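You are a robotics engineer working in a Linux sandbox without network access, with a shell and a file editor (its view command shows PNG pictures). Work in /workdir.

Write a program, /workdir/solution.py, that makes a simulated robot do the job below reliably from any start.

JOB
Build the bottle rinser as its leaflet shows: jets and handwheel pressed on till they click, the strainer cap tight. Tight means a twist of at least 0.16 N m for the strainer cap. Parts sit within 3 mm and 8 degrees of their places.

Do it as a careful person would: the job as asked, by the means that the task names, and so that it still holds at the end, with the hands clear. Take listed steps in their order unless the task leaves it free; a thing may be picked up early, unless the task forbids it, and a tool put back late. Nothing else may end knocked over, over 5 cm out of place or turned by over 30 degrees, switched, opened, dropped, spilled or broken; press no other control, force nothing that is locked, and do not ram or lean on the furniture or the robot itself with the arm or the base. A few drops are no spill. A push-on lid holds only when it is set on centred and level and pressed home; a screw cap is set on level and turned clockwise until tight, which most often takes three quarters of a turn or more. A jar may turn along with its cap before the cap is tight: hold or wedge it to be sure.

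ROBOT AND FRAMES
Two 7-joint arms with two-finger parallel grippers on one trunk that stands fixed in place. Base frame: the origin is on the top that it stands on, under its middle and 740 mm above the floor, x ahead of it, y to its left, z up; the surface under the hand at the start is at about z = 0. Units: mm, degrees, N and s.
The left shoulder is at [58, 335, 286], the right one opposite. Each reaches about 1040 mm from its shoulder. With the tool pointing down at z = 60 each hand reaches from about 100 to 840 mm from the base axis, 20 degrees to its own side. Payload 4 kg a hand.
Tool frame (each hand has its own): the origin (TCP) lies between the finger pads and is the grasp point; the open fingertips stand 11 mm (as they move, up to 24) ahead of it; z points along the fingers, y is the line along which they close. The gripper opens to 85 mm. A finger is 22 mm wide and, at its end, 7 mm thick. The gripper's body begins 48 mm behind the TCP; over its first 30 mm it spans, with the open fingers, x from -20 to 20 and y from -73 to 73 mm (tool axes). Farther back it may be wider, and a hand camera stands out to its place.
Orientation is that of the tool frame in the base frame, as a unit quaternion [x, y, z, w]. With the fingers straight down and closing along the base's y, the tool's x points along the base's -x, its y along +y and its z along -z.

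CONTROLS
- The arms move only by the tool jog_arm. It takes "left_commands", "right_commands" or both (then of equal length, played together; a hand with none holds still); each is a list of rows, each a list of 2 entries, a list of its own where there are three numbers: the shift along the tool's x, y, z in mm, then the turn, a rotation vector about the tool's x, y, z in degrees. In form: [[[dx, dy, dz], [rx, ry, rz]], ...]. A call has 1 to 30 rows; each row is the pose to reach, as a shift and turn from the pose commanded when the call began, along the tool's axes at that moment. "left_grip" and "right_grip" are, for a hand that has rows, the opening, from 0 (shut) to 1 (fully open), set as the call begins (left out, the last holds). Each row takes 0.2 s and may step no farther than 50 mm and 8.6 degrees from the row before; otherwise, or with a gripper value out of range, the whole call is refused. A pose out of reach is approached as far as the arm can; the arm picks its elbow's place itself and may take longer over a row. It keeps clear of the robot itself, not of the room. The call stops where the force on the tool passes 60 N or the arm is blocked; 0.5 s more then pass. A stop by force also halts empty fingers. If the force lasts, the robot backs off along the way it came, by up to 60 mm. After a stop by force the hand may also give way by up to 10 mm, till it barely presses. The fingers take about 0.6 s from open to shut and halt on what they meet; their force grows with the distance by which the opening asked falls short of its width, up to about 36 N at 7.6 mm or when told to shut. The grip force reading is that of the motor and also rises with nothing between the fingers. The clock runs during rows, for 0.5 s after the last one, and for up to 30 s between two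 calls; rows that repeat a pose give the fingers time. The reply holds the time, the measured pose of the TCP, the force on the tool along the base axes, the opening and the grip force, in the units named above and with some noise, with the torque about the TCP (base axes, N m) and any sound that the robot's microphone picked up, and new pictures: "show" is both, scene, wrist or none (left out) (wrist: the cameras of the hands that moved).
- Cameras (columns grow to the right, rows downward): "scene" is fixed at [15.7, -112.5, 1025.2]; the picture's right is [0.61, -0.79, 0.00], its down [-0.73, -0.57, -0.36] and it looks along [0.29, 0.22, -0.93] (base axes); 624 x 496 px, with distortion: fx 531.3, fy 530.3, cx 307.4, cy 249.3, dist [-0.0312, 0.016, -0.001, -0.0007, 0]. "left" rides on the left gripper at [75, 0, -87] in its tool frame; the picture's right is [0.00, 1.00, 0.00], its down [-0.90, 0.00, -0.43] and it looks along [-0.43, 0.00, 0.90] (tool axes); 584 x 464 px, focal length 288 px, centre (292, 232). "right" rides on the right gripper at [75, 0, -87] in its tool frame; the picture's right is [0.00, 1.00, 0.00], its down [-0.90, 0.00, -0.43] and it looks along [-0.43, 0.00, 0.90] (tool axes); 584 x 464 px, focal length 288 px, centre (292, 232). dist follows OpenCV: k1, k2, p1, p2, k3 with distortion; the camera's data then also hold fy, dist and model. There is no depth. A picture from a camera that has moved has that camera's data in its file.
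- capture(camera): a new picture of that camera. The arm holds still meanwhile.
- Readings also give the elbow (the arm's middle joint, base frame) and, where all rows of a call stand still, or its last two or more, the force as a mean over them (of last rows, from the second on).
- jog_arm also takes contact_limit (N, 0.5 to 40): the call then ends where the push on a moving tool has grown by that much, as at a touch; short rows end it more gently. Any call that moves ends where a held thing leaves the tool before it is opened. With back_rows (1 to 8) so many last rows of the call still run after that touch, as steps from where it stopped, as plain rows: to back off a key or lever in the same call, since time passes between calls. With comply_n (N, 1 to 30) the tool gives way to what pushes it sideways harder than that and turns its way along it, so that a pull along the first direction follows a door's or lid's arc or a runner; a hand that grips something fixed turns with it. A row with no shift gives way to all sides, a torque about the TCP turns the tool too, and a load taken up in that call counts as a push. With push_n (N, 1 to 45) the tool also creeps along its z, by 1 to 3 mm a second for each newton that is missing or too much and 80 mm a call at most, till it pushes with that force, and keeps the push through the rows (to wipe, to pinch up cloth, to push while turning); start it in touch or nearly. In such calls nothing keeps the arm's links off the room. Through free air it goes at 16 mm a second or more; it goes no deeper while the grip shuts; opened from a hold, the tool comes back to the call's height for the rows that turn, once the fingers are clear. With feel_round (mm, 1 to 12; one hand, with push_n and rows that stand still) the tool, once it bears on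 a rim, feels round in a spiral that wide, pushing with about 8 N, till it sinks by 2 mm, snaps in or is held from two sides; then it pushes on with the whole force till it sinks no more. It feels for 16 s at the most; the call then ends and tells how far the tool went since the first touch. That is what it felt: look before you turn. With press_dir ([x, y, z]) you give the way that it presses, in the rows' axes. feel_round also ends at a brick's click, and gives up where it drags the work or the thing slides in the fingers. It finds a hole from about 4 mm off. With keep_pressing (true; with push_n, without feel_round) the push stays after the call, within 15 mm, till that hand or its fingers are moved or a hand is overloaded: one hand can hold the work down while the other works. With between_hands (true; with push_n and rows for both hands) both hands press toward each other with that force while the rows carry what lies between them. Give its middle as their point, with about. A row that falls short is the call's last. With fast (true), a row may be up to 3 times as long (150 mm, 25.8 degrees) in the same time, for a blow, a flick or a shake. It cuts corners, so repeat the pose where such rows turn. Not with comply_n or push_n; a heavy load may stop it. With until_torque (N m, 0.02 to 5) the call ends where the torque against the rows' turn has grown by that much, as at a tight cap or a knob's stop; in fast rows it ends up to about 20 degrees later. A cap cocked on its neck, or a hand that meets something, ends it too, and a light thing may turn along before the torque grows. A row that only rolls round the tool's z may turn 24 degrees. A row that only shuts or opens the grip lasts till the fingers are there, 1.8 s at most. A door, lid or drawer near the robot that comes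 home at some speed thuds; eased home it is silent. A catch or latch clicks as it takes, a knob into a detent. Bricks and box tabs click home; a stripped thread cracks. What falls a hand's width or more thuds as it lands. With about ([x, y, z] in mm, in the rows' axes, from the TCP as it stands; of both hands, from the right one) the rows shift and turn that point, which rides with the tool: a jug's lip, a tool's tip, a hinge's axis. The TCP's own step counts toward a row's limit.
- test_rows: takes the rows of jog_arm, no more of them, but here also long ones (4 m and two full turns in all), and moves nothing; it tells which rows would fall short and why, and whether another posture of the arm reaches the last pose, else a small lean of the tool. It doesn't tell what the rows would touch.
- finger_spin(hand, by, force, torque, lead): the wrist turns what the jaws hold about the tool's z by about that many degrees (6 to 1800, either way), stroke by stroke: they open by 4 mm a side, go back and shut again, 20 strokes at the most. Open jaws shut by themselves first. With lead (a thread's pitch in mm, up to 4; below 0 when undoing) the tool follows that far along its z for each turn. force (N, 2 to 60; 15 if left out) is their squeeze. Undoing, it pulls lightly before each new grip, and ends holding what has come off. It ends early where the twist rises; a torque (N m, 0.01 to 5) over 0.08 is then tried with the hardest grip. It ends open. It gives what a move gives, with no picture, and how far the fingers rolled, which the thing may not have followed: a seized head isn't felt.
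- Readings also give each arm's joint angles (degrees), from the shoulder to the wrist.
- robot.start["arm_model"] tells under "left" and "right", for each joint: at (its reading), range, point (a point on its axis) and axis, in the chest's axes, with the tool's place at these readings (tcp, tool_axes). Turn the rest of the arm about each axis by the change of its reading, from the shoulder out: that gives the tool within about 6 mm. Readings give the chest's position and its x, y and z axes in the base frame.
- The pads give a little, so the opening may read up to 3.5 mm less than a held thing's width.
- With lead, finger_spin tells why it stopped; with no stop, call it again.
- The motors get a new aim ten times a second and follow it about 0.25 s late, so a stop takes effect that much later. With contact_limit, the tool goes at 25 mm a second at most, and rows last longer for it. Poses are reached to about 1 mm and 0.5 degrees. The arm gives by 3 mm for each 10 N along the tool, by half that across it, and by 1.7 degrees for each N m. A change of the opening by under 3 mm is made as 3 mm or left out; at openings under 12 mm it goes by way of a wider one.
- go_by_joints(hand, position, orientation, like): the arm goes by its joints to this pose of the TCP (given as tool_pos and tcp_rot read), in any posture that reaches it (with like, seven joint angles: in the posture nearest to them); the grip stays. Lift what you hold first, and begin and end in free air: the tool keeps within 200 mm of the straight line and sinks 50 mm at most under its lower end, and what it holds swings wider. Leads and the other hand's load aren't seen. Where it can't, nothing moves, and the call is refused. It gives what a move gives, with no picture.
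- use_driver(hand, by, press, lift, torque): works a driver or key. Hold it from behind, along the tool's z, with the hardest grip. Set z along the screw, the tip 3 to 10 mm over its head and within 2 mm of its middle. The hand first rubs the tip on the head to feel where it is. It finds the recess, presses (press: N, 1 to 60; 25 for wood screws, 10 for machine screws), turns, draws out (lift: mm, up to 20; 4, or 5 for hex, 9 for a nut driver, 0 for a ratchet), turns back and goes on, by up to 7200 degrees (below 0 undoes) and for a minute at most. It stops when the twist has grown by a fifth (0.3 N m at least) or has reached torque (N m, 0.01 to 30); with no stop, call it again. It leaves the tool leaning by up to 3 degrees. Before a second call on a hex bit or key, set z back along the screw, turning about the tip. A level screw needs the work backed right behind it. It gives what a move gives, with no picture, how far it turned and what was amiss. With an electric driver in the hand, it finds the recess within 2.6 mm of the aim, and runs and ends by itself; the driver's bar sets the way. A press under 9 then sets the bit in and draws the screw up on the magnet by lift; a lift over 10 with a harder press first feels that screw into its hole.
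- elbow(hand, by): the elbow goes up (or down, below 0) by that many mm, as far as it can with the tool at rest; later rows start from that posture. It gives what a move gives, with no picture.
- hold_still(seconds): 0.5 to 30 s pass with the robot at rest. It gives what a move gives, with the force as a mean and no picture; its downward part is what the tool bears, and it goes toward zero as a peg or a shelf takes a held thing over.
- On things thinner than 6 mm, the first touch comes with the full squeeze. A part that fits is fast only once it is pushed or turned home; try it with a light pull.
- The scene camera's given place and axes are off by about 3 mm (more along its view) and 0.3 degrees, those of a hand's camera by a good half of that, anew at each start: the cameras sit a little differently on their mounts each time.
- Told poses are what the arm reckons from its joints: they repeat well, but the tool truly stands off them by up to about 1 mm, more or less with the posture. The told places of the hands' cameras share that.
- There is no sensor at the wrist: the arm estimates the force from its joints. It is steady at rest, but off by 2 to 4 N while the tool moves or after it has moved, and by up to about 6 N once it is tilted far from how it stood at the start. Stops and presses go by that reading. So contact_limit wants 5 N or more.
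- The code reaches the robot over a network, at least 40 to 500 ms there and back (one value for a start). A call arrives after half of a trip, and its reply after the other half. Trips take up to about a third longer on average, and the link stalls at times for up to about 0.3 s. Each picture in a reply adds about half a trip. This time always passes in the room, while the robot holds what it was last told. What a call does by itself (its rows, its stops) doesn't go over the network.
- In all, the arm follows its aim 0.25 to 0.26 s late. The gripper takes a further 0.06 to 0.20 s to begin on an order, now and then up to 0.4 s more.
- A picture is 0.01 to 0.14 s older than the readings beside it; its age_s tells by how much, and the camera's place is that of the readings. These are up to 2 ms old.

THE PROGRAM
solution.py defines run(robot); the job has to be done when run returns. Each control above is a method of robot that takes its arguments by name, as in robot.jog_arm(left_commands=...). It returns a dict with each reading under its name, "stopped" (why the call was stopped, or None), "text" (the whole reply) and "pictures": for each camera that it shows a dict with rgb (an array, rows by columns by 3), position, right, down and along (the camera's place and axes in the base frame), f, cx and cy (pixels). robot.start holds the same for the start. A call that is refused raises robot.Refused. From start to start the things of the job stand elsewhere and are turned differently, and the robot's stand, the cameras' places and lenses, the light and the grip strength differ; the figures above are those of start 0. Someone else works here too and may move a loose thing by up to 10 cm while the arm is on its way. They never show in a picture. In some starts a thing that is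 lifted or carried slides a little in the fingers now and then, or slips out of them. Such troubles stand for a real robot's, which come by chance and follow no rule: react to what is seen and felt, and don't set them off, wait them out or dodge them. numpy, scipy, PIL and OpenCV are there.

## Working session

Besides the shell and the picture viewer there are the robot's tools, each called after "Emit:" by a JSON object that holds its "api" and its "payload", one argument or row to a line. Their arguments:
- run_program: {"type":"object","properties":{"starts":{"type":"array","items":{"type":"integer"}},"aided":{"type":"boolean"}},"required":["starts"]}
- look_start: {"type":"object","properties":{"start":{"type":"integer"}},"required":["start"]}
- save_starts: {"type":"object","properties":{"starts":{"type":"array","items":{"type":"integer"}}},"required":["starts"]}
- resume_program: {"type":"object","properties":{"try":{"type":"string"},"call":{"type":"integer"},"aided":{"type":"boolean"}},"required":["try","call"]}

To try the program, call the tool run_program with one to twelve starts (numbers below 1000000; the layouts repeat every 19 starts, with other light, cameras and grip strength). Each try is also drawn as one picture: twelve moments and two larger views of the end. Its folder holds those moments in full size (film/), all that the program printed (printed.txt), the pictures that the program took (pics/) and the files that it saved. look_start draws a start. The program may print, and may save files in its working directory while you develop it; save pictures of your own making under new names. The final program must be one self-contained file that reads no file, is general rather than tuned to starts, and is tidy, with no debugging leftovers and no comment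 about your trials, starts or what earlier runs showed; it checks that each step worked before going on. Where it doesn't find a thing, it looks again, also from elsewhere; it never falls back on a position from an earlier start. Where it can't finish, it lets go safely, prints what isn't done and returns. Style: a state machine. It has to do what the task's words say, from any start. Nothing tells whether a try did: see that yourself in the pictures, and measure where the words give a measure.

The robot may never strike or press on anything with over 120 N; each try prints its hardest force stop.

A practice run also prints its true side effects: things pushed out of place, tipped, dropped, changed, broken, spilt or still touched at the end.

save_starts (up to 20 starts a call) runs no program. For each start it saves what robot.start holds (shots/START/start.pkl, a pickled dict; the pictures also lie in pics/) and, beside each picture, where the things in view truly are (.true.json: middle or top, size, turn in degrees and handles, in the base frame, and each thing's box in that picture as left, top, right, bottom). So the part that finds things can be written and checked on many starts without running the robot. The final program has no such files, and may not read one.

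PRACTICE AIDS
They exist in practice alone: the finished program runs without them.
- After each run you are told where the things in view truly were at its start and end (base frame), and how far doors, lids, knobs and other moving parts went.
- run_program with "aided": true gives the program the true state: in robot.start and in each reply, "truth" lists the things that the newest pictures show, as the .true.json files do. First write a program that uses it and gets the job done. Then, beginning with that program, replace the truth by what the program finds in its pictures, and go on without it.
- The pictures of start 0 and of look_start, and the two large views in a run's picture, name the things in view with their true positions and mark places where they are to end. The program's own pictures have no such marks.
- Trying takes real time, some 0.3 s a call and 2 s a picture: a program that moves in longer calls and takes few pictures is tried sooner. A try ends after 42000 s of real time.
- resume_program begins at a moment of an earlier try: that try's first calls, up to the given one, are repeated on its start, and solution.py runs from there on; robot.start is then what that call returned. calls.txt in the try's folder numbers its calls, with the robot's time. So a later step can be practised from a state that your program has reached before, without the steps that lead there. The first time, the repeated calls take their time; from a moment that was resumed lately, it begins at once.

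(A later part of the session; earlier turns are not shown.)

```bash
cd /workdir; cat src/e_plan.py
```

```text
# ---------------------------------------------------------------- planning

# width, shut: the part's width where it is gripped, and the opening asked to hold it.
# band, heights, contact: the stretch of its axis that has this width, places to grip, and the wanted length of contact.
# mouth, entered, home: the level of its foot over the plate when on its seat's rim, when let go, and when fitted.
Spec = namedtuple("Spec", "width shut band heights contact mouth entered home")
SPECS = {"strainer": Spec(17.6, 14.0, (1, 33), (19, 24, 28), 10, 22.4, 8.0, 3.0),
         "cap": Spec(34.6, 28.0, (1, 26), (13, 18), 15, 22.4, 19.0, 12.5),
         "handwheel": Spec(35.6, 28.0, (10, 22), (16,), 11, 19.7, 14.0, 10.0),
         "seal": Spec(34.0, 32.3, (0.5, 8.5), (4.5,), 7, 12.4, 11.0, 0.0),
         "cone": Spec(52.0, 48.0, (12.5, 28), (20,), 13, 12.4, 9.0, 9.0),
         "jet": Spec(13.6, 0.0, (17, 74), (42, 52, 60), 20, 12.4, 6.0, 3.0)}
RELEASE = 9.0
SPINS = turn(UP, np.arange(0.0, 360.0, 10.0))
BOOM = np.linspace((30, 0, 100, 45), (-130, 0, 780, 55), 14)

Choice = namedtuple("Choice", "cost index pos rot q")
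Grasp = namedtuple("Grasp", "cost part pos rot q opening direct")


class Trouble(Exception):
    """Something didn't go as planned."""


def shell(boxes, step):
    """Points on the faces of boxes."""
    points = []
    for low, high in boxes:
        lines = [np.linspace(a, b, int(np.ceil((b - a) / step)) + 1) for a, b in zip(low, high)]
        grid = np.stack(np.meshgrid(*lines), -1).reshape(-1, 3)
        points.append(grid[(np.isclose(grid, low) | np.isclose(grid, high)).any(1)])
    return np.concatenate(points)


@functools.lru_cache(maxsize=None)
def gripper(width, opened):
    """Points (tool frame) on the fingers and on the rest of the hand, as it opens from one width to another."""
    boxes = finger_boxes(width, opened)
    fingers = [0, 1, 5, 6]
    return shell(boxes[fingers], 3.5), shell(np.concatenate([np.delete(boxes, fingers, 0), WRIST_BOXES]), 8.0)


@functools.lru_cache(maxsize=None)
def holds(kind):
    """Ways to hold a part, in groups of one pitch and height: its axes, its feet (tool frame) and their costs."""
    spec, groups = SPECS[kind], []
    tip = finger_reach(spec.width)
    spots = np.array([(x, 0, tip - depth) for x in (0, -3, 3, -5.5, 5.5, -7.5, 7.5)
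                      for depth in (0.8, 1.6, 2.4, 3.5, 5, 6.5, 8, 10, 13, 17)])
    line = np.arange(spec.band[0] + 0.25, spec.band[1], 0.5)
    for pitch in range(-100, 101, 10):
        rot = tool_axes(0.0, pitch).T
        for height in spec.heights:
            feet = spots - height * rot[:, 2]
            x, _, z = np.moveaxis(feet[:, None] + line[:, None] * rot[:, 2], 2, 0)
            inside = np.minimum(11 - np.abs(x), np.minimum(tip - z, z - tip + 37))
            length = 0.5 * (inside > 0).sum(1)
            cost = (4 * np.maximum(0, 1 - length / spec.contact) + 0.3 * np.maximum(0, min(6, spec.contact / 2) - inside.max(1))
                    + 0.03 * np.abs(spots[:, 0]) + (pitch / 50) ** 2 + 0.005 * abs(pitch) + 0.5 * (pitch < -20))
            good = length > 0.5 * spec.contact
            groups.append((rot, feet[good], cost[good]))
    return groups


def spun(thing, rot):
    """The tool's axes, over all spins about a part's axis, when the part has the given axes in the tool's frame."""
    return frame(thing.axis, UP) @ SPINS @ rot.T


def way_in(rot):
    """The direction, as near to upward as can be, from which open fingers come down over a part."""
    return unit(UP - rot[2, 1] * rot[:, 1])


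class Planner:
    """Plans for one arm, clear of the terrain, of the camera's boom and of the other arm."""

    # For the fingers and for the rest of the hand: the least height over the terrain, and the cost of coming
    # within each radius of it. Within the first radius, that height may be missed by GRAZE at the most.
    GRAZE = 2.0
    MARGINS = ((1.4, ((0, 6.0), (2, 3.0), (4, 1.0), (8, 0.4))), (4.0, ((6, 6.0), (10, 1.5), (16, 0.5))))

    def __init__(self, arm, other, terrain, floor, firm=None):
        """The hand travels above the level floor. firm is what it must not touch, if less than the whole terrain."""
        self.arm, self.chain, self.terrain, self.floor, self.firm = arm, arm.chain, terrain, floor, firm or terrain
        self.obstacles = np.concatenate([BOOM, other.chain.balls(other.q)[0], other.column()])

    def crowding(self, body, pos, rot):
        """The cost of the hand's nearness to things, for a batch of poses; endless where it meets firm ones."""
        cost = np.zeros(len(pos))
        for points, (least, grades) in zip(body, self.MARGINS):
            world = pos[:, None] + points @ rot.transpose(0, 2, 1)
            cells, level = Terrain.cells(world), world[..., 2] - least
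            cost[(level + self.GRAZE < self.firm.widened(grades[0][0])[cells]).any(1)] = np.inf
            for radius, price in grades:
                cost += price * (level < self.terrain.widened(radius)[cells]).any(1)
            cost += np.minimum(3 * np.maximum(0, (self.terrain.heights[cells] - level).max(1)), 10)
        return cost

    def room(self, q):
        """How far the arm's links keep from everything, for a batch of postures."""
        balls = self.chain.balls(q)
        links = balls[:, :Chain.LINKS]
        over = (links[..., 2] - links[..., 3] - self.terrain.height(links, 44)).min(1)
        apart = np.linalg.norm(balls[:, :, None, :3] - self.obstacles[:, :3], axis=3)
        return np.minimum(over, (apart - balls[..., 3:] - self.obstacles[:, 3]).min((1, 2)))

    def posture(self, pos, rot):
        """The best posture for a pose and its cost, which is endless if there is none."""
        q = self.chain.postures(pos, rot)
        if not len(q):
            return None, np.inf
        room, margin = self.room(q), self.chain.margin(q)
        cost = (np.maximum(0, 680 - self.chain.forward(q)[0][:, 3, 2]) / 300 + (np.maximum(0, 16 - margin) / 9) ** 2
                + np.maximum(0, 50 - room) / 30 + 0.6 * (q[:, 5] < 0) + 0.6 * (q[:, 1] < -10)
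                + np.abs(q[:, [0, 2, 4]]).sum(1) / 700 + np.abs(q - self.arm.q).max(1) / 500)
        cost[(room < 8) | (margin < 3)] = np.inf
        return q[cost.argmin()], cost.min()

    def choose(self, pos, rot, prior, body, further=None):
        """The cheapest of many tool poses, or None. further(index, posture) gives a cost that is slow to reckon."""
        order = np.argsort(prior)
        best, queue = Choice(np.inf, *[None] * 4), []
        for start in range(0, len(order), 24):
            batch = order[start:start + 24]
            for cost, index in zip(prior[batch] + self.crowding(body, pos[batch], rot[batch]), batch):
                heapq.heappush(queue, (cost, index))
            floor = prior[order[start + 24]] if start + 24 < len(order) else np.inf
            while queue and queue[0][0] <= floor and queue[0][0] < best.cost - 0.5:
                cost, index = heapq.heappop(queue)
                q, strain = self.posture(pos[index], rot[index])
                cost += strain
                if further and cost < best.cost:
                    cost += further(index, q)
                if cost < best.cost:
                    best = Choice(cost, index, pos[index], rot[index], q)
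            if floor >= best.cost - 0.5:
                break
        return best if best.cost < np.inf else None

    def lift(self, points, pos, rot, least, way=UP):
        """How far from a pose, along a way, points of the tool's frame stand well clear of the terrain."""
        lifts = np.arange(least, 180.0, 4.0)
        return lifts[np.argmax(self.clears(points, pos + lifts[:, None] * way, rot[None], 6, 13))]

    def shifted(self, q, pos, rot):
        """The posture that the arm comes to on a short way from q to a pose, or None if it can't."""
        q, miss = self.chain.follow(q, pos, rot, 6)
        return q[0] if miss[0] < 1 and self.chain.margin(q)[0] > 1 and self.room(q)[0] > 0 else None

    def vantage(self, point, depth, side, hint):
        """A pose, turned about like the hint, from which the hand's camera shows a point well."""
        pitches = np.repeat((-50, -35, -20, 0, 15, 30, 45), 24)
        rot = tool_axes(np.tile(np.arange(0.0, 360.0, 15.0), 7), pitches)
        pos = point - rot @ (49 - 0.3 * depth, side, depth)
        prior = angle(rot[..., 1], hint[:, 1]) / 120 + ((pitches - 8) / 30) ** 2
        width = int(self.arm.width)
        points = np.concatenate(gripper(width, width))
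        return self.choose(pos, rot, prior, gripper(width, width),
                           lambda i, q: 0.0 if self.clears(points, pos[[i]], rot[[i]], 10, 16)[0] else np.inf)

    def placing(self, held, goals):
        """A pose that brings a held part to one of the goals, given with their costs; index tells which."""
        width = SPECS[held.kind].width
        rot = np.concatenate([spun(goal, frame(held.axis)) for goal, _ in goals])
        pos = np.repeat([goal.pos for goal, _ in goals], len(SPINS), 0) - rot @ held.pos
        prior = np.repeat([cost for _, cost in goals], len(SPINS)) + 3 * np.abs(rot[:, 2, 1]) + 0.5 * (1 + rot[:, 2, 2])
        usable = np.flatnonzero((rot[:, 2, 2] < 0.2) & (np.abs(rot[:, 2, 1]) < 0.5))
        pos, rot = pos[usable], rot[usable]
        best = self.choose(pos, rot, prior[usable], gripper(width, width + RELEASE),
                           lambda i, q: np.inf if self.shifted(q, pos[i] + 70 * UP, rot[i]) is None else 0.0)
        return best and best._replace(index=usable[best.index] // len(SPINS))

    def upright(self, point, width, opened):
        """A pose, fingers down, with the fingertips at a point."""
        rot = SPINS @ tool_axes(0.0)
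        pos = np.tile(point + finger_reach(width) * UP, (len(rot), 1))
        return self.choose(pos, rot, np.zeros(len(rot)), gripper(width, opened))

    def grasp(self, part, goals, direct, noise):
        """The best grasp of a part from which it can be brought to one of the goals, or None."""
        spec, options, placings = SPECS[part.kind], [], {}
        tip = finger_reach(spec.width)
        corners = np.array([(x, y * (spec.width / 2 + 5), tip) for x in (-11, 11) for y in (-1, 1)])
        for group, (axes, feet, costs) in enumerate(holds(part.kind)):
            rots = spun(part, axes)
            for rot in rots[(rots[:, 2, 2] < -0.25) & (np.abs(rots[:, 2, 1]) < 0.8)]:
                places = part.pos - feet @ rot.T
                world = places[:, None] + corners @ rot.T
                free = np.flatnonzero((world[..., 2] > self.firm.height(world) + 0.4).all(1))
                lean = (angle(rot[:, 2], -UP) / 50) ** 2 + abs(rot[2, 1]) + noise()
                options += [(places[i], rot, costs[i] + lean, group, Thing(part.kind, feet[i], axes))
                            for i in free[np.argsort(costs[free])[:3]]]
        if not options:
            return None
        pos, rot, prior, groups, helds = (np.array(column) for column in zip(*options))
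        found = []
        for gap, price in ((9.0, 0.0), (5.0, 0.8), (3.0, 2.0)):
            if found and found[-1].cost < price + prior.min() + 1.5:
                break
            body = gripper(spec.width, spec.width + 2 * gap)

            def further(i, q):
                path = pos[i] + np.array([8.0, 18.0, 30.0, 60.0])[:, None] * way_in(rot[i])
                if self.shifted(q, path[-1], rot[i]) is None:
                    return np.inf
                key = groups[i], round(helds[i].pos[0] / 4), round(helds[i].pos[2] / 4)
                if key not in placings:
                    placings[key] = self.placing(helds[i], goals)
                swept = self.crowding(body, path, np.tile(rot[i], (len(path), 1, 1))).max()
                return 0.3 * swept + (placings[key].cost if placings[key] else np.inf)

            best = self.choose(pos, rot, prior + price, body, further)
            if best:
                found.append(Grasp(best.cost, part, best.pos, best.rot, best.q, spec.width + 2 * gap, direct))
        return min(found, key=lambda grasp: grasp.cost, default=None)

    def clears(self, points, pos, rot, radius, height):
        world = pos[:, None] + points @ rot.transpose(0, 2, 1)
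        return (world[..., 2] > np.maximum(self.terrain.height(world, radius), self.floor) + height).all(1)

    def leg_cost(self, points, start, end):
        """What a move by the joints costs beyond its length: endless if it would meet something or stray."""
        q = np.linspace(start, end, int(np.abs(end - start).max() / 2.5) + 3)
        places, _, rot = self.chain.forward(q)
        pos = places[:, 7]
        if (segment_distance(pos, pos[0], pos[-1]).max() > 170 or pos[:, 2].min() < min(pos[0, 2], pos[-1, 2]) - 35
                or self.room(q)[1:].min() < 0 or not self.clears(points, pos, rot, 4, 4)[1:].all()):
            return np.inf
        gone = np.abs(q - start).max(1)
        midway = np.minimum(gone, gone[-1] - gone) > 7
        return 0.0 if self.clears(points, pos[midway], rot[midway], 18, 16).all() else 150.0

    def route(self, points, goal, banned):
        """Postures by which the arm can go from where it is to a goal posture, or None."""
        start = self.chain.follow(self.arm.q, self.arm.pos, self.arm.rot)[0][0]
        nodes = [start, goal]
        for q, lifts in ((start, (40, 90, 160)), (goal, (40, 90, 160)), ((start + goal) / 2, (0, 70, 160))):
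            places, _, rot = self.chain.forward(q)
            level = places[0, 7] if lifts[0] else np.append(places[0, 7, :2], max(self.arm.pos[2], 170.0))
            nodes += [self.shifted(q, level + lift * UP, rot[0]) for lift in lifts]
        rest = self.posture(self.arm.rest, tool_axes(90.0 * self.arm.side))[0]
        nodes += [] if rest is None else [np.append(rest[:6], roll) for roll in (start[6], goal[6])]
        nodes = [node for node in nodes if node is not None]
        queue, reached = [(0.0, (0,), True)], set()
        while queue:
            cost, path, checked = heapq.heappop(queue)
            if path[-1] in reached or cost == np.inf:
                continue
            if not checked:
                leg = nodes[path[-2]], nodes[path[-1]]
                if not any(np.abs(np.subtract(leg, other)).max() < 3 for other in banned):
                    heapq.heappush(queue, (cost + self.leg_cost(points, *leg), path, True))
                continue
            if path[-1] == 1:
                return [nodes[index] for index in path]
            reached.add(path[-1])
            for index, node in enumerate(nodes):
                heapq.heappush(queue, (cost + 15 + np.abs(node - nodes[path[-1]]).max(), path + (index,), False))
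        return None
```

```bash
cd /workdir; cat src/f_task.py
```

```text
# ---------------------------------------------------------------- moving

class Arm:
    """One arm with its gripper and its camera."""

    STILL = [[0.0, 0.0, 0.0], [0.0, 0.0, 0.0]]

    def __init__(self, robot, name):
        self.robot, self.name, self.side = robot, name, SIDE[name]
        self.chain = Chain(robot.start["arm_model"][name], np.array(robot.start["chest position"], float))
        self.rest = np.array([330.0, 430.0 * self.side, 300.0])
        self.mount, self.calibrated = np.zeros(6), False
        self.camera_poses, self.bias = [], np.zeros(3)
        self.read(robot.start)

    def read(self, reply):
        self.pos = reply[f"{self.name}_tool_pos"] + self.bias
        self.rot = Rotation.from_quat(reply[f"{self.name}_tcp_rot"]).as_matrix()
        self.q = np.array(reply[f"{self.name}_joint angles"], float)
        self.width = reply[f"{self.name}_gripper_width"]
        return reply

    def column(self):
        return np.linspace((*self.chain.shoulder[:2], 40, 55), (*self.chain.shoulder[:2], 340, 55), 7)

    def look(self, other):
        """Takes a picture. The tool's pose is then reckoned from the camera's, so that the two agree exactly."""
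        picture = self.robot.capture(camera=self.name)["pictures"][self.name]
        axes = np.stack([picture[key] for key in ("right", "down", "along")], 1)
        told = self.pos - self.bias
        self.camera_poses.append(self.rot.T @ np.column_stack([axes, picture["position"] - told]))
        camera = np.mean(self.camera_poses, 0)
        rot = Rotation.from_matrix(axes @ camera[:, :3].T).as_matrix()
        self.pos = picture["position"] - rot @ camera[:, 3]
        self.bias = self.pos - told
        body = np.concatenate([BOOM, self.column(), other.column(), other.chain.balls(other.q)[0]])
        return View(picture, self.mount, self.pos, rot, self.width, body)

    def jog(self, rows, **options):
        return self.read(self.robot.jog_arm(**{f"{self.name}_commands": rows}, **options))

    def glide(self, pos, rot=None, stride=12.0, **options):
        """Goes straight to a pose, by at most stride a row; tells whether nothing stopped it."""
        shift = (pos - self.pos) @ self.rot
        twist = np.zeros(3) if rot is None else np.degrees(Rotation.from_matrix(self.rot.T @ rot).as_rotvec())
        count = min(30, int(max(np.linalg.norm(shift) / stride, np.linalg.norm(twist) / 4)) + 1)
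        shares = np.arange(1, count + 1) / count
        return not self.jog([[(share * shift).tolist(), (share * twist).tolist()] for share in shares], **options)["stopped"]

    def swing(self, pos, rot, q):
        self.bias = np.zeros(3)
        reply = self.read(self.robot.go_by_joints(hand=self.name, position=pos.tolist(), like=q.tolist(),
                                                  orientation=Rotation.from_matrix(rot).as_quat().tolist()))
        if reply["stopped"]:
            raise Trouble(reply["stopped"])

    def grip(self, opening):
        self.jog([self.STILL], **{f"{self.name}_grip": float(np.clip(opening / 85.0, 0, 1))})

    def push(self, force, **options):
        """Presses straight down; tells whether something clicked."""
        reply = self.jog([self.STILL] * 8, push_n=force, press_dir=(-UP @ self.rot).tolist(), **options)
        return re.search(r"heard:.*(snap|click)", reply["text"]) is not None

    def screw(self):
        """Turns a cap clockwise; tells whether it came tight."""
        reply = self.read(self.robot.finger_spin(hand=self.name, by=900, force=15, torque=0.26, lead=2.5))
        return "rose to the torque asked for" in reply["text"]


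# ---------------------------------------------------------------- the job

LEAFLET = ([("strainer", HOUSING_PLACE), ("cap", HOUSING_PLACE), ("handwheel", STEM_PLACE)]
           + [(kind, place) for kind in ("seal", "cone", "jet") for place in BOSS_PLACES])
CLICKING = ("handwheel", "jet")
REVERSIBLE = ("seal", "strainer")
STATIONS = ((390, 470), (230, 370), (390, 260), (200, 170), (390, 60), (220, 0))
# The opening of the fingers, and the forces in turn, with which a part is pressed home.
PRESSES = {"strainer": (0.0, (8,)), "handwheel": (0.0, (30, 38, 45)), "seal": (23.0, (32,)), "cone": (41.0, (8,)),
           "jet": (0.0, (30, 38, 45))}

State = enum.Enum("State", "SURVEY CHOOSE SEARCH INSPECT PICK CARRY INSERT SET_DOWN EXAMINE SECURE RECOVER FINISH DONE")


class Step:
    """One part to be fitted at one place of the base."""

    def __init__(self, kind, place):
        self.kind, self.place, self.spec = kind, place[:2], SPECS[kind]
        self.tries = self.presses = self.searches = 0
        self.fastened = self.done = False

    def seat(self, base, level):
        return Thing(self.kind, base.at((*self.place, level)), np.eye(3))

    def miss(self, base, part):
        """How far a part's foot is off this seat's axis, and its level over the plate."""
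        local = (part.pos - base.pos) @ base.rot
        return np.linalg.norm(local[:2] - self.place), local[2]


class Job:
    """The state machine. Each state's method does its work and returns the next state."""

    def __init__(self, robot):
        self.robot = robot
        self.arms = {name: Arm(robot, name) for name in HANDS}
        self.arm = self.arms["left"]
        self.bench = Bench([arm.chain.shoulder for arm in self.arms.values()])
        self.steps = [Step(kind, place) for kind, place in LEAFLET]
        self.step = self.part = self.held = self.lost = self.base = None
        self.surveys = self.troubles = 0

    def run(self):
        state = State.SURVEY
        while state is not State.DONE:
            try:
                state = getattr(self, state.name.lower())()
            except (Trouble, self.robot.Refused) as trouble:
                print(f"{state.name.lower()}: {trouble}")
                self.troubles += 1
                state = State.DONE if state is State.FINISH else State.RECOVER if self.troubles < 60 else State.FINISH
        missing = [step.kind for step in self.steps if not step.done]
        print("not fitted: " + ", ".join(missing) if missing else "the rinser is built")

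    # ------------------------------------------------------------ shared moves

    @property
    def other(self):
        return self.arms["left" if self.arm.name == "right" else "right"]

    def planner(self, without=None, firm=None):
        return Planner(self.arm, self.other, self.bench.terrain(without), self.bench.unseen, firm)

    def body(self):
        """Points (tool frame) on the hand and on what it holds."""
        width = int(self.arm.width)
        load = [self.held.at(self.held.shape.skin[::9])] if self.held else []
        return np.concatenate([*gripper(width, width), *load])

    def look(self):
        return self.arm.look(self.other)

    def travel(self, pos, rot, q):
        planner, banned = self.planner(), []
        while q is not None and len(banned) < 5:
            route = planner.route(self.body(), q, banned)
            if route is None:
                break
            places, _, axes = self.arm.chain.forward(route)
            places[-1, 7], axes[-1] = pos, rot
            for leg in range(1, len(route)):
                try:
                    self.arm.swing(places[leg, 7], axes[leg], route[leg])
                except self.robot.Refused:
                    banned.append(route[leg - 1:leg + 1])
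                    break
            else:
                return
        raise Trouble("no free way to the pose")

    def hover(self, pos, rot, q, least, way=UP):
        """Travels to where the hand stands clear over a pose."""
        planner = self.planner()
        above = pos + way * planner.lift(self.body(), pos, rot, least, way)
        self.travel(above, rot, planner.shifted(q, above, rot))

    def rise(self, least=20.0):
        """Draws the hand up, clear of everything; tells whether nothing stopped it."""
        arm = self.arm
        way = UP if self.held else way_in(arm.rot)
        return arm.glide(arm.pos + way * self.planner().lift(self.body(), arm.pos, arm.rot, least, way), stride=8.0)

    def park(self):
        arm = self.arm
        if np.linalg.norm(arm.pos - arm.rest) > 10:
            rot = tool_axes(90.0 * arm.side)
            self.travel(arm.rest, rot, self.planner().posture(arm.rest, rot)[0])

    def use(self, name):
        """Takes one arm into use, with the other out of its way."""
        self.arm = self.arms[name]
        self.arm = self.other
        self.park()
        self.arm = self.other

    def glances(self, aims, depth, hint=None):
        """Pictures of points (each with its offset from the picture's middle), as far as they can be had."""
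        views = []
        for point, side in aims:
            pose = self.planner().vantage(point, depth, side, self.arm.rot if hint is None else hint)
            if pose:
                self.travel(pose.pos, pose.rot, pose.q)
                views.append(self.look())
        return views

    def close_look(self, point):
        """Two near pictures of a point, from either side."""
        side = np.copysign(40.0, (point - self.arm.pos) @ self.arm.rot[:, 1])
        for depth in (95.0, 150.0):
            views = self.glances([(point, side), (point, -side)], depth)
            if len(views) == 2:
                return views
        raise Trouble("no place to look from")

    def assembly(self):
        """The shape of the base as far as it is built."""
        return base_shape([(SHAPES[step.kind], np.append(step.place, step.spec.home)) for step in self.steps
                           if step.done and step.kind not in ("strainer", "jet")])

    def calibrate(self):
        """Corrects the place of the hand's camera by pictures of the base, and returns them."""
        arm, views = self.arm, []
        for yaw, pitch in ((0, 0), (90, 0), (150, -20), (30, -30), (-70, 0)):
            rot = tool_axes(yaw * arm.side, pitch)
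            pos = self.base.pos - rot @ (30.0, 0.0, 120.0)
            pose = self.planner().choose(pos[None], rot[None], np.zeros(1), gripper(85, 85))
            if pose:
                self.travel(pose.pos, pose.rot, pose.q)
                views.append(self.look())
        self.base = fit(self.base, views, (20, 20, 3, 0.05, 0.05, 5), (6, 6, 4, 4, 3, 3, 2, 2, 2, 2), calibrate=True)
        arm.calibrated = True
        return views

    def locate_base(self, views, others):
        """Measures the base anew; tells whether it still stands where it stood."""
        base = Thing("base", self.base.pos, self.base.rot, self.assembly())
        others = [*others, *(part for part in self.bench.fitted.values() if part.kind == "jet")]
        base = fit(base, views, (3, 3, 1.5, 0.15, 0.15, 1), (5, 4, 3, 2, 2, 1.5), others=others)
        base.score = np.mean([agreement(base, view, others)[0] for view in views])
        if base.score < 0.2 or np.linalg.norm(base.pos - self.bench.base.pos) > 6:
            return False
        self.base = base
        return True

    def check_hold(self, give=0.0):
        """Measures how the held part sits in the fingers, and returns the picture."""
        view = self.look()
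        held = held_pose(self.held, view, [self.bench.terrain()], give)
        if not self.gripping() or held.score < 0.5 * FOUND[held.kind]:
            self.held, self.lost = None, self.arm.pos * (1, 1, 0)
            raise Trouble(f"the {held.kind} isn't in the fingers")
        self.held = held
        return view

    def gripping(self):
        spec = SPECS[self.held.kind]
        return self.held.kind == "seal" or self.arm.width > spec.shut + 1.5

    def load(self):
        """The held part, in the base frame."""
        return self.held.moved(self.arm.pos, self.arm.rot)

    def bring(self, goal, **options):
        """Moves the held part straight to a goal, turning it as little as can be."""
        rot = align(self.load().axis, goal.axis) @ self.arm.rot
        return self.arm.glide(goal.pos - rot @ self.held.pos, rot, **options)

    def release(self):
        """Opens the fingers, and returns the part as it was left."""
        part, self.held = self.load(), None
        self.arm.grip(max(self.arm.width, SPECS[part.kind].width) + RELEASE)
        return part

    def resting_places(self, kind, axes):
        """Goals on free spots for a part with one of the axes, which are given with their costs."""
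        skin = SHAPES[kind].skin - SHAPES[kind].middle
        return [(Thing.about(kind, spot + (lift - (skin @ frame(axis)[2]).min()) * UP, axis), cost + 0.4 * lift)
                for spot in self.bench.free_spots(self.arm.pos, self.arm.side) for axis, cost in axes for lift in (0.5, 8)]

    def restaging(self, kind):
        """Goals from which a part can be taken anew: standing if it can stand, or else lying."""
        lying = [(unit(way - 0.085 * UP * (kind == "jet")), 5.0) for way in heading(np.arange(0.0, 360.0, 60.0))]
        return self.resting_places(kind, lying + [(UP, 0.0)] * (kind != "jet"))

    def plan_grasp(self):
        part, step = self.part, self.step
        random = np.random.default_rng(part.setbacks)
        firm = Terrain(self.bench.fixed, self.bench.fitted.values()) if part.setbacks >= 4 else None
        planner = self.planner(part, firm)
        ends = [part, part.flipped()] if part.kind in REVERSIBLE and part.axis[2] < 0.7 else [part]

        def best(goals, direct):
            grasps = [planner.grasp(end, goals, direct, lambda: random.uniform(0, min(part.setbacks, 3))) for end in ends]
            return min(filter(None, grasps), key=lambda grasp: grasp.cost, default=None)

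        direct = best([(step.seat(self.base, step.spec.entered), 0.0)], True)
        if direct and (direct.cost < 9 or part.setbacks):
            return direct
        restaged = best(self.restaging(part.kind), False)
        return restaged if not direct or restaged and restaged.cost + 4 < direct.cost else direct

    # ------------------------------------------------------------ states

    def survey(self):
        """Looks over the whole bench with both hands' cameras."""
        if self.surveys == 6:
            return State.FINISH
        shift = min(self.surveys, 1) * 55.0 * heading(137.5 * self.surveys)
        self.surveys += 1
        views = []
        for name in HANDS:
            self.use(name)
            side = self.arm.side
            self.arm.grip(85.0)
            views += self.glances([((x, side * y, 0.0) + shift, 0.0) for x, y in STATIONS], 215.0, tool_axes(90.0 * side))
        furniture = find_furniture(views, self.assembly())
        if not furniture:
            return State.SURVEY
        self.bench.furnish(*furniture)
        self.base = self.bench.base
        for name in reversed(HANDS):
            if not self.arms[name].calibrated:
                self.use(name)
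                views += self.calibrate()
        for view in views:
            view.refresh()
        self.bench.furnish(furniture[0], self.base, *furniture[2:])
        self.bench.fitted = {step: step.seat(self.base, step.spec.home) for step in self.bench.fitted}
        self.bench.update(views)
        self.lost = None
        return State.CHOOSE

    def choose(self):
        """Picks the next step of the leaflet, a part for it and the arm to do it."""
        waiting = [step for step in self.steps if not step.done]
        if not waiting or waiting[0].tries >= 25:
            return State.FINISH
        if self.lost is not None:
            return State.SEARCH
        if self.step in waiting and self.step in self.bench.fitted:
            return State.EXAMINE
        kind = waiting[0].kind
        parts = [part for part in self.bench.loose if part.kind == kind]
        if not parts:
            return State.SURVEY
        waiting[0].tries += 1
        self.part = min(parts, key=lambda part: (part.setbacks, part.score < SURE[kind], -part.centre[2]))
        swap = self.part.setbacks % 3 == 2 and abs(self.part.centre[1]) < 260
        self.use("left" if (self.part.centre[1] > 0) != swap else "right")
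        self.step = max((step for step in waiting if step.kind == kind),
                        key=lambda step: np.linalg.norm(step.seat(self.base, 0).pos - self.arm.chain.shoulder))
        return State.INSPECT

    def search(self):
        """Looks round the place where a part went missing."""
        point, self.lost = self.lost * (1, 1, 0), None
        self.bench.update(self.glances([(point + 70.0 * way, 0.0) for way in heading(np.arange(45.0, 360.0, 90.0))], 190.0))
        return State.CHOOSE

    def inspect(self):
        """Measures the chosen part and its neighbours from near."""
        part = self.part
        part.setbacks += 1
        views = self.close_look(part.centre)
        self.bench.refit_edges(views)
        self.bench.update(views, part.centre)
        part.setbacks -= 1
        if part in self.bench.loose:
            return State.PICK
        if self.bench.lacking(part.kind):
            self.lost = part.centre
        return State.CHOOSE

    def pick(self):
        arm, part, spec = self.arm, self.part, self.step.spec
        grasp = self.plan_grasp()
        part.setbacks += 1
        if not grasp:
            raise Trouble(f"no grasp for the {part.kind}")
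        arm.grip(grasp.opening)
        self.hover(grasp.pos, grasp.rot, grasp.q, 30.0, way_in(grasp.rot))
        view, others = self.look(), neighbours(part, self.bench.parts(part))
        again = fit(part, [view], (2, 2, 0.2, 1, 1, 1), others=others)
        score, share = agreement(again, view, others)
        shift = again.centre - part.centre
        if share > 0.3 and (score < 0.6 * FOUND[part.kind] or np.linalg.norm(shift) > 3.5):
            raise Trouble(f"the {part.kind} isn't where it was")
        goal = grasp.pos + 0.7 * shift * (share > 0.3)
        if not arm.glide(goal + 8.0 * way_in(grasp.rot), grasp.rot, stride=5.0, contact_limit=9):
            raise Trouble("the fingers met something")
        if not arm.glide(goal, grasp.rot, stride=2.0, contact_limit=7) and np.linalg.norm(arm.pos - goal) > 2.5:
            raise Trouble("the fingers met something")
        arm.grip(spec.shut)
        held = grasp.part.shifted(goal - grasp.pos).seen_from(arm.pos, arm.rot)
        self.held = Thing.about(part.kind, held.centre * (1, 0, 1), unit(held.axis * (1, 0, 1)))
        if not self.gripping() or arm.width > spec.width + 3.5:
            self.release()
            raise Trouble(f"the fingers didn't close on the {part.kind} alone")
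        if not arm.glide(arm.pos + 12.0 * (part.axis if part.axis[2] > 0.97 else UP), stride=4.0, contact_limit=20):
            self.release()
            raise Trouble(f"the {part.kind} didn't come along")
        self.bench.loose.remove(part)
        self.rise()
        self.check_hold()
        return State.CARRY if grasp.direct else State.SET_DOWN

    def carry(self):
        """Takes the held part over its seat."""
        step = self.step
        place = self.planner().placing(self.held, [(step.seat(self.base, step.spec.entered), 0.0)])
        if not place:
            return State.SET_DOWN
        self.hover(place.pos, place.rot, place.q, step.spec.mouth - step.spec.entered + 36.0)
        return State.INSERT

    def insert(self):
        """Lines the held part up with its seat, sets it on and lets go."""
        arm, step, spec = self.arm, self.step, self.step.spec
        for _ in range(3):
            view = self.check_hold()
            if not self.locate_base([view], [self.load()]):
                self.lost = self.base.pos
                self.bench.base = None
                return State.SET_DOWN
            if angle(self.load().axis, UP) > 10:
                step.tries += 1
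                return State.CARRY if step.tries < 20 else State.SET_DOWN
            clear = 37.0 if step.kind == "cap" else spec.mouth
            self.bring(step.seat(self.base, clear + 12.0), stride=5.0, contact_limit=9)
            self.check_hold()
            self.bring(step.seat(self.base, clear + 4.0), stride=3.0, contact_limit=7)
            self.bring(step.seat(self.base, spec.entered - 1.0), stride=1.6, contact_limit=6)
            clicked = False
            if step.kind in CLICKING:
                clicked = arm.push(18, feel_round=3) or arm.push(30)
            elif step.kind != "seal" and step.miss(self.base, self.load())[1] > spec.entered + 1.5:
                arm.push(9, feel_round=3)
            if not clicked:
                self.check_hold(1.5 * (step.kind in CLICKING))
            offset, level = step.miss(self.base, self.load())
            if clicked or offset < 2.5 and (level < (spec.mouth + spec.entered) / 2 or step.kind == "seal"):
                step.fastened, step.presses = clicked, 0
                self.bench.fitted[step] = step.seat(self.base, level)
                self.release()
                self.rise()
                return State.EXAMINE
            self.rise(36.0)
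        return State.SET_DOWN

    def set_down(self):
        """Puts the held part on a free spot, to be taken anew."""
        goals = self.restaging(self.held.kind) + self.resting_places(self.held.kind, [(self.load().axis, 12.0)])
        place = self.planner().placing(self.held, goals)
        if not place:
            raise Trouble("no place to put the part down")
        self.hover(place.pos, place.rot, place.q, 20.0)
        self.check_hold()
        self.arm.glide(place.pos + 8.0 * UP, stride=5.0, contact_limit=8)
        self.arm.glide(place.pos - 4.0 * UP, stride=2.0, contact_limit=6)
        self.put_back(self.release())
        self.rise()
        return State.CHOOSE

    def put_back(self, part):
        part.score, part.setbacks = SURE[part.kind], self.part.setbacks
        self.bench.loose.append(part)

    def examine(self):
        """Sees how the part sits on its seat."""
        step, spec, bench = self.step, self.step.spec, self.bench
        left = bench.fitted[step]
        views = self.close_look(left.centre)
        if not self.locate_base(views, [left]):
            return State.SURVEY
        del bench.fitted[step]
        part = seated_pose(step.seat(self.base, spec.home), spec.mouth - spec.home, views, [bench.terrain()])
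        offset, level = step.miss(self.base, part)
        seen = part.score > 0.6 * FOUND[step.kind]
        home = level < spec.home + 1.8
        leeway = 1.3 if step.kind == "seal" and level > spec.mouth - 4 else 2.5
        if not seen:
            self.lost = left.centre
            return State.CHOOSE
        if not step.fastened and (offset > leeway or angle(part.axis, UP) > 7 or step.presses >= 3 and not home):
            self.put_back(part)
            return State.CHOOSE
        bench.fitted[step] = step.seat(self.base, max(level, spec.home))
        needs_fastening = step.kind in (*CLICKING, "cap") and not step.fastened and step.presses < 2
        if (needs_fastening or not home) and step.presses < 3:
            return State.SECURE
        step.done = True
        return State.CHOOSE

    def secure(self):
        """Screws the cap tight, or presses another part home with the fingertips."""
        arm, step, spec = self.arm, self.step, self.step.spec
        part = self.bench.fitted[step]
        step.presses += 1
        planner = self.planner(part)
        if step.kind == "cap":
            opening = spec.width + 12.0
            pose = planner.upright(part.at((0, 0, 11)), spec.width, opening)
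        else:
            opening = PRESSES[step.kind][0]
            pose = planner.upright(step.seat(self.base, spec.home).at((0, 0, part.shape.height)), opening, opening)
        if not pose:
            raise Trouble(f"no way to get at the {step.kind}")
        arm.grip(opening)
        self.hover(pose.pos, pose.rot, pose.q, 36.0)
        self.locate_base([self.look()], [part])
        goal = np.append(step.seat(self.base, 0.0).pos[:2], pose.pos[2])
        above = step.miss(self.base, part)[1] - spec.home
        arm.glide(goal + (above + 6.0) * UP, pose.rot, stride=5.0, contact_limit=9)
        if step.kind == "cap":
            if arm.glide(goal, pose.rot, stride=3.0, contact_limit=7):
                step.fastened = any(arm.screw() for _ in range(3))
        else:
            arm.glide(goal - UP, pose.rot, stride=2.0, contact_limit=6)
            step.fastened |= any(arm.push(force) for force in PRESSES[step.kind][1]) and step.kind in CLICKING
        self.rise()
        return State.EXAMINE

    def recover(self):
        """Gets the hand clear after a trouble, and takes stock of what it holds."""
        self.rise()
        if self.held:
            self.check_hold()
            return State.SET_DOWN
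        return State.CHOOSE if self.bench.base else State.SURVEY

    def finish(self):
        """Lets go of whatever is held, and takes both arms out of the way."""
        if self.held:
            self.arm.glide(self.arm.pos * (1, 1, 0), stride=4.0, contact_limit=6)
            self.release()
            self.rise()
        self.park()
        self.use(self.arm.name)
        return State.DONE


def run(robot):
    Job(robot).run()
```

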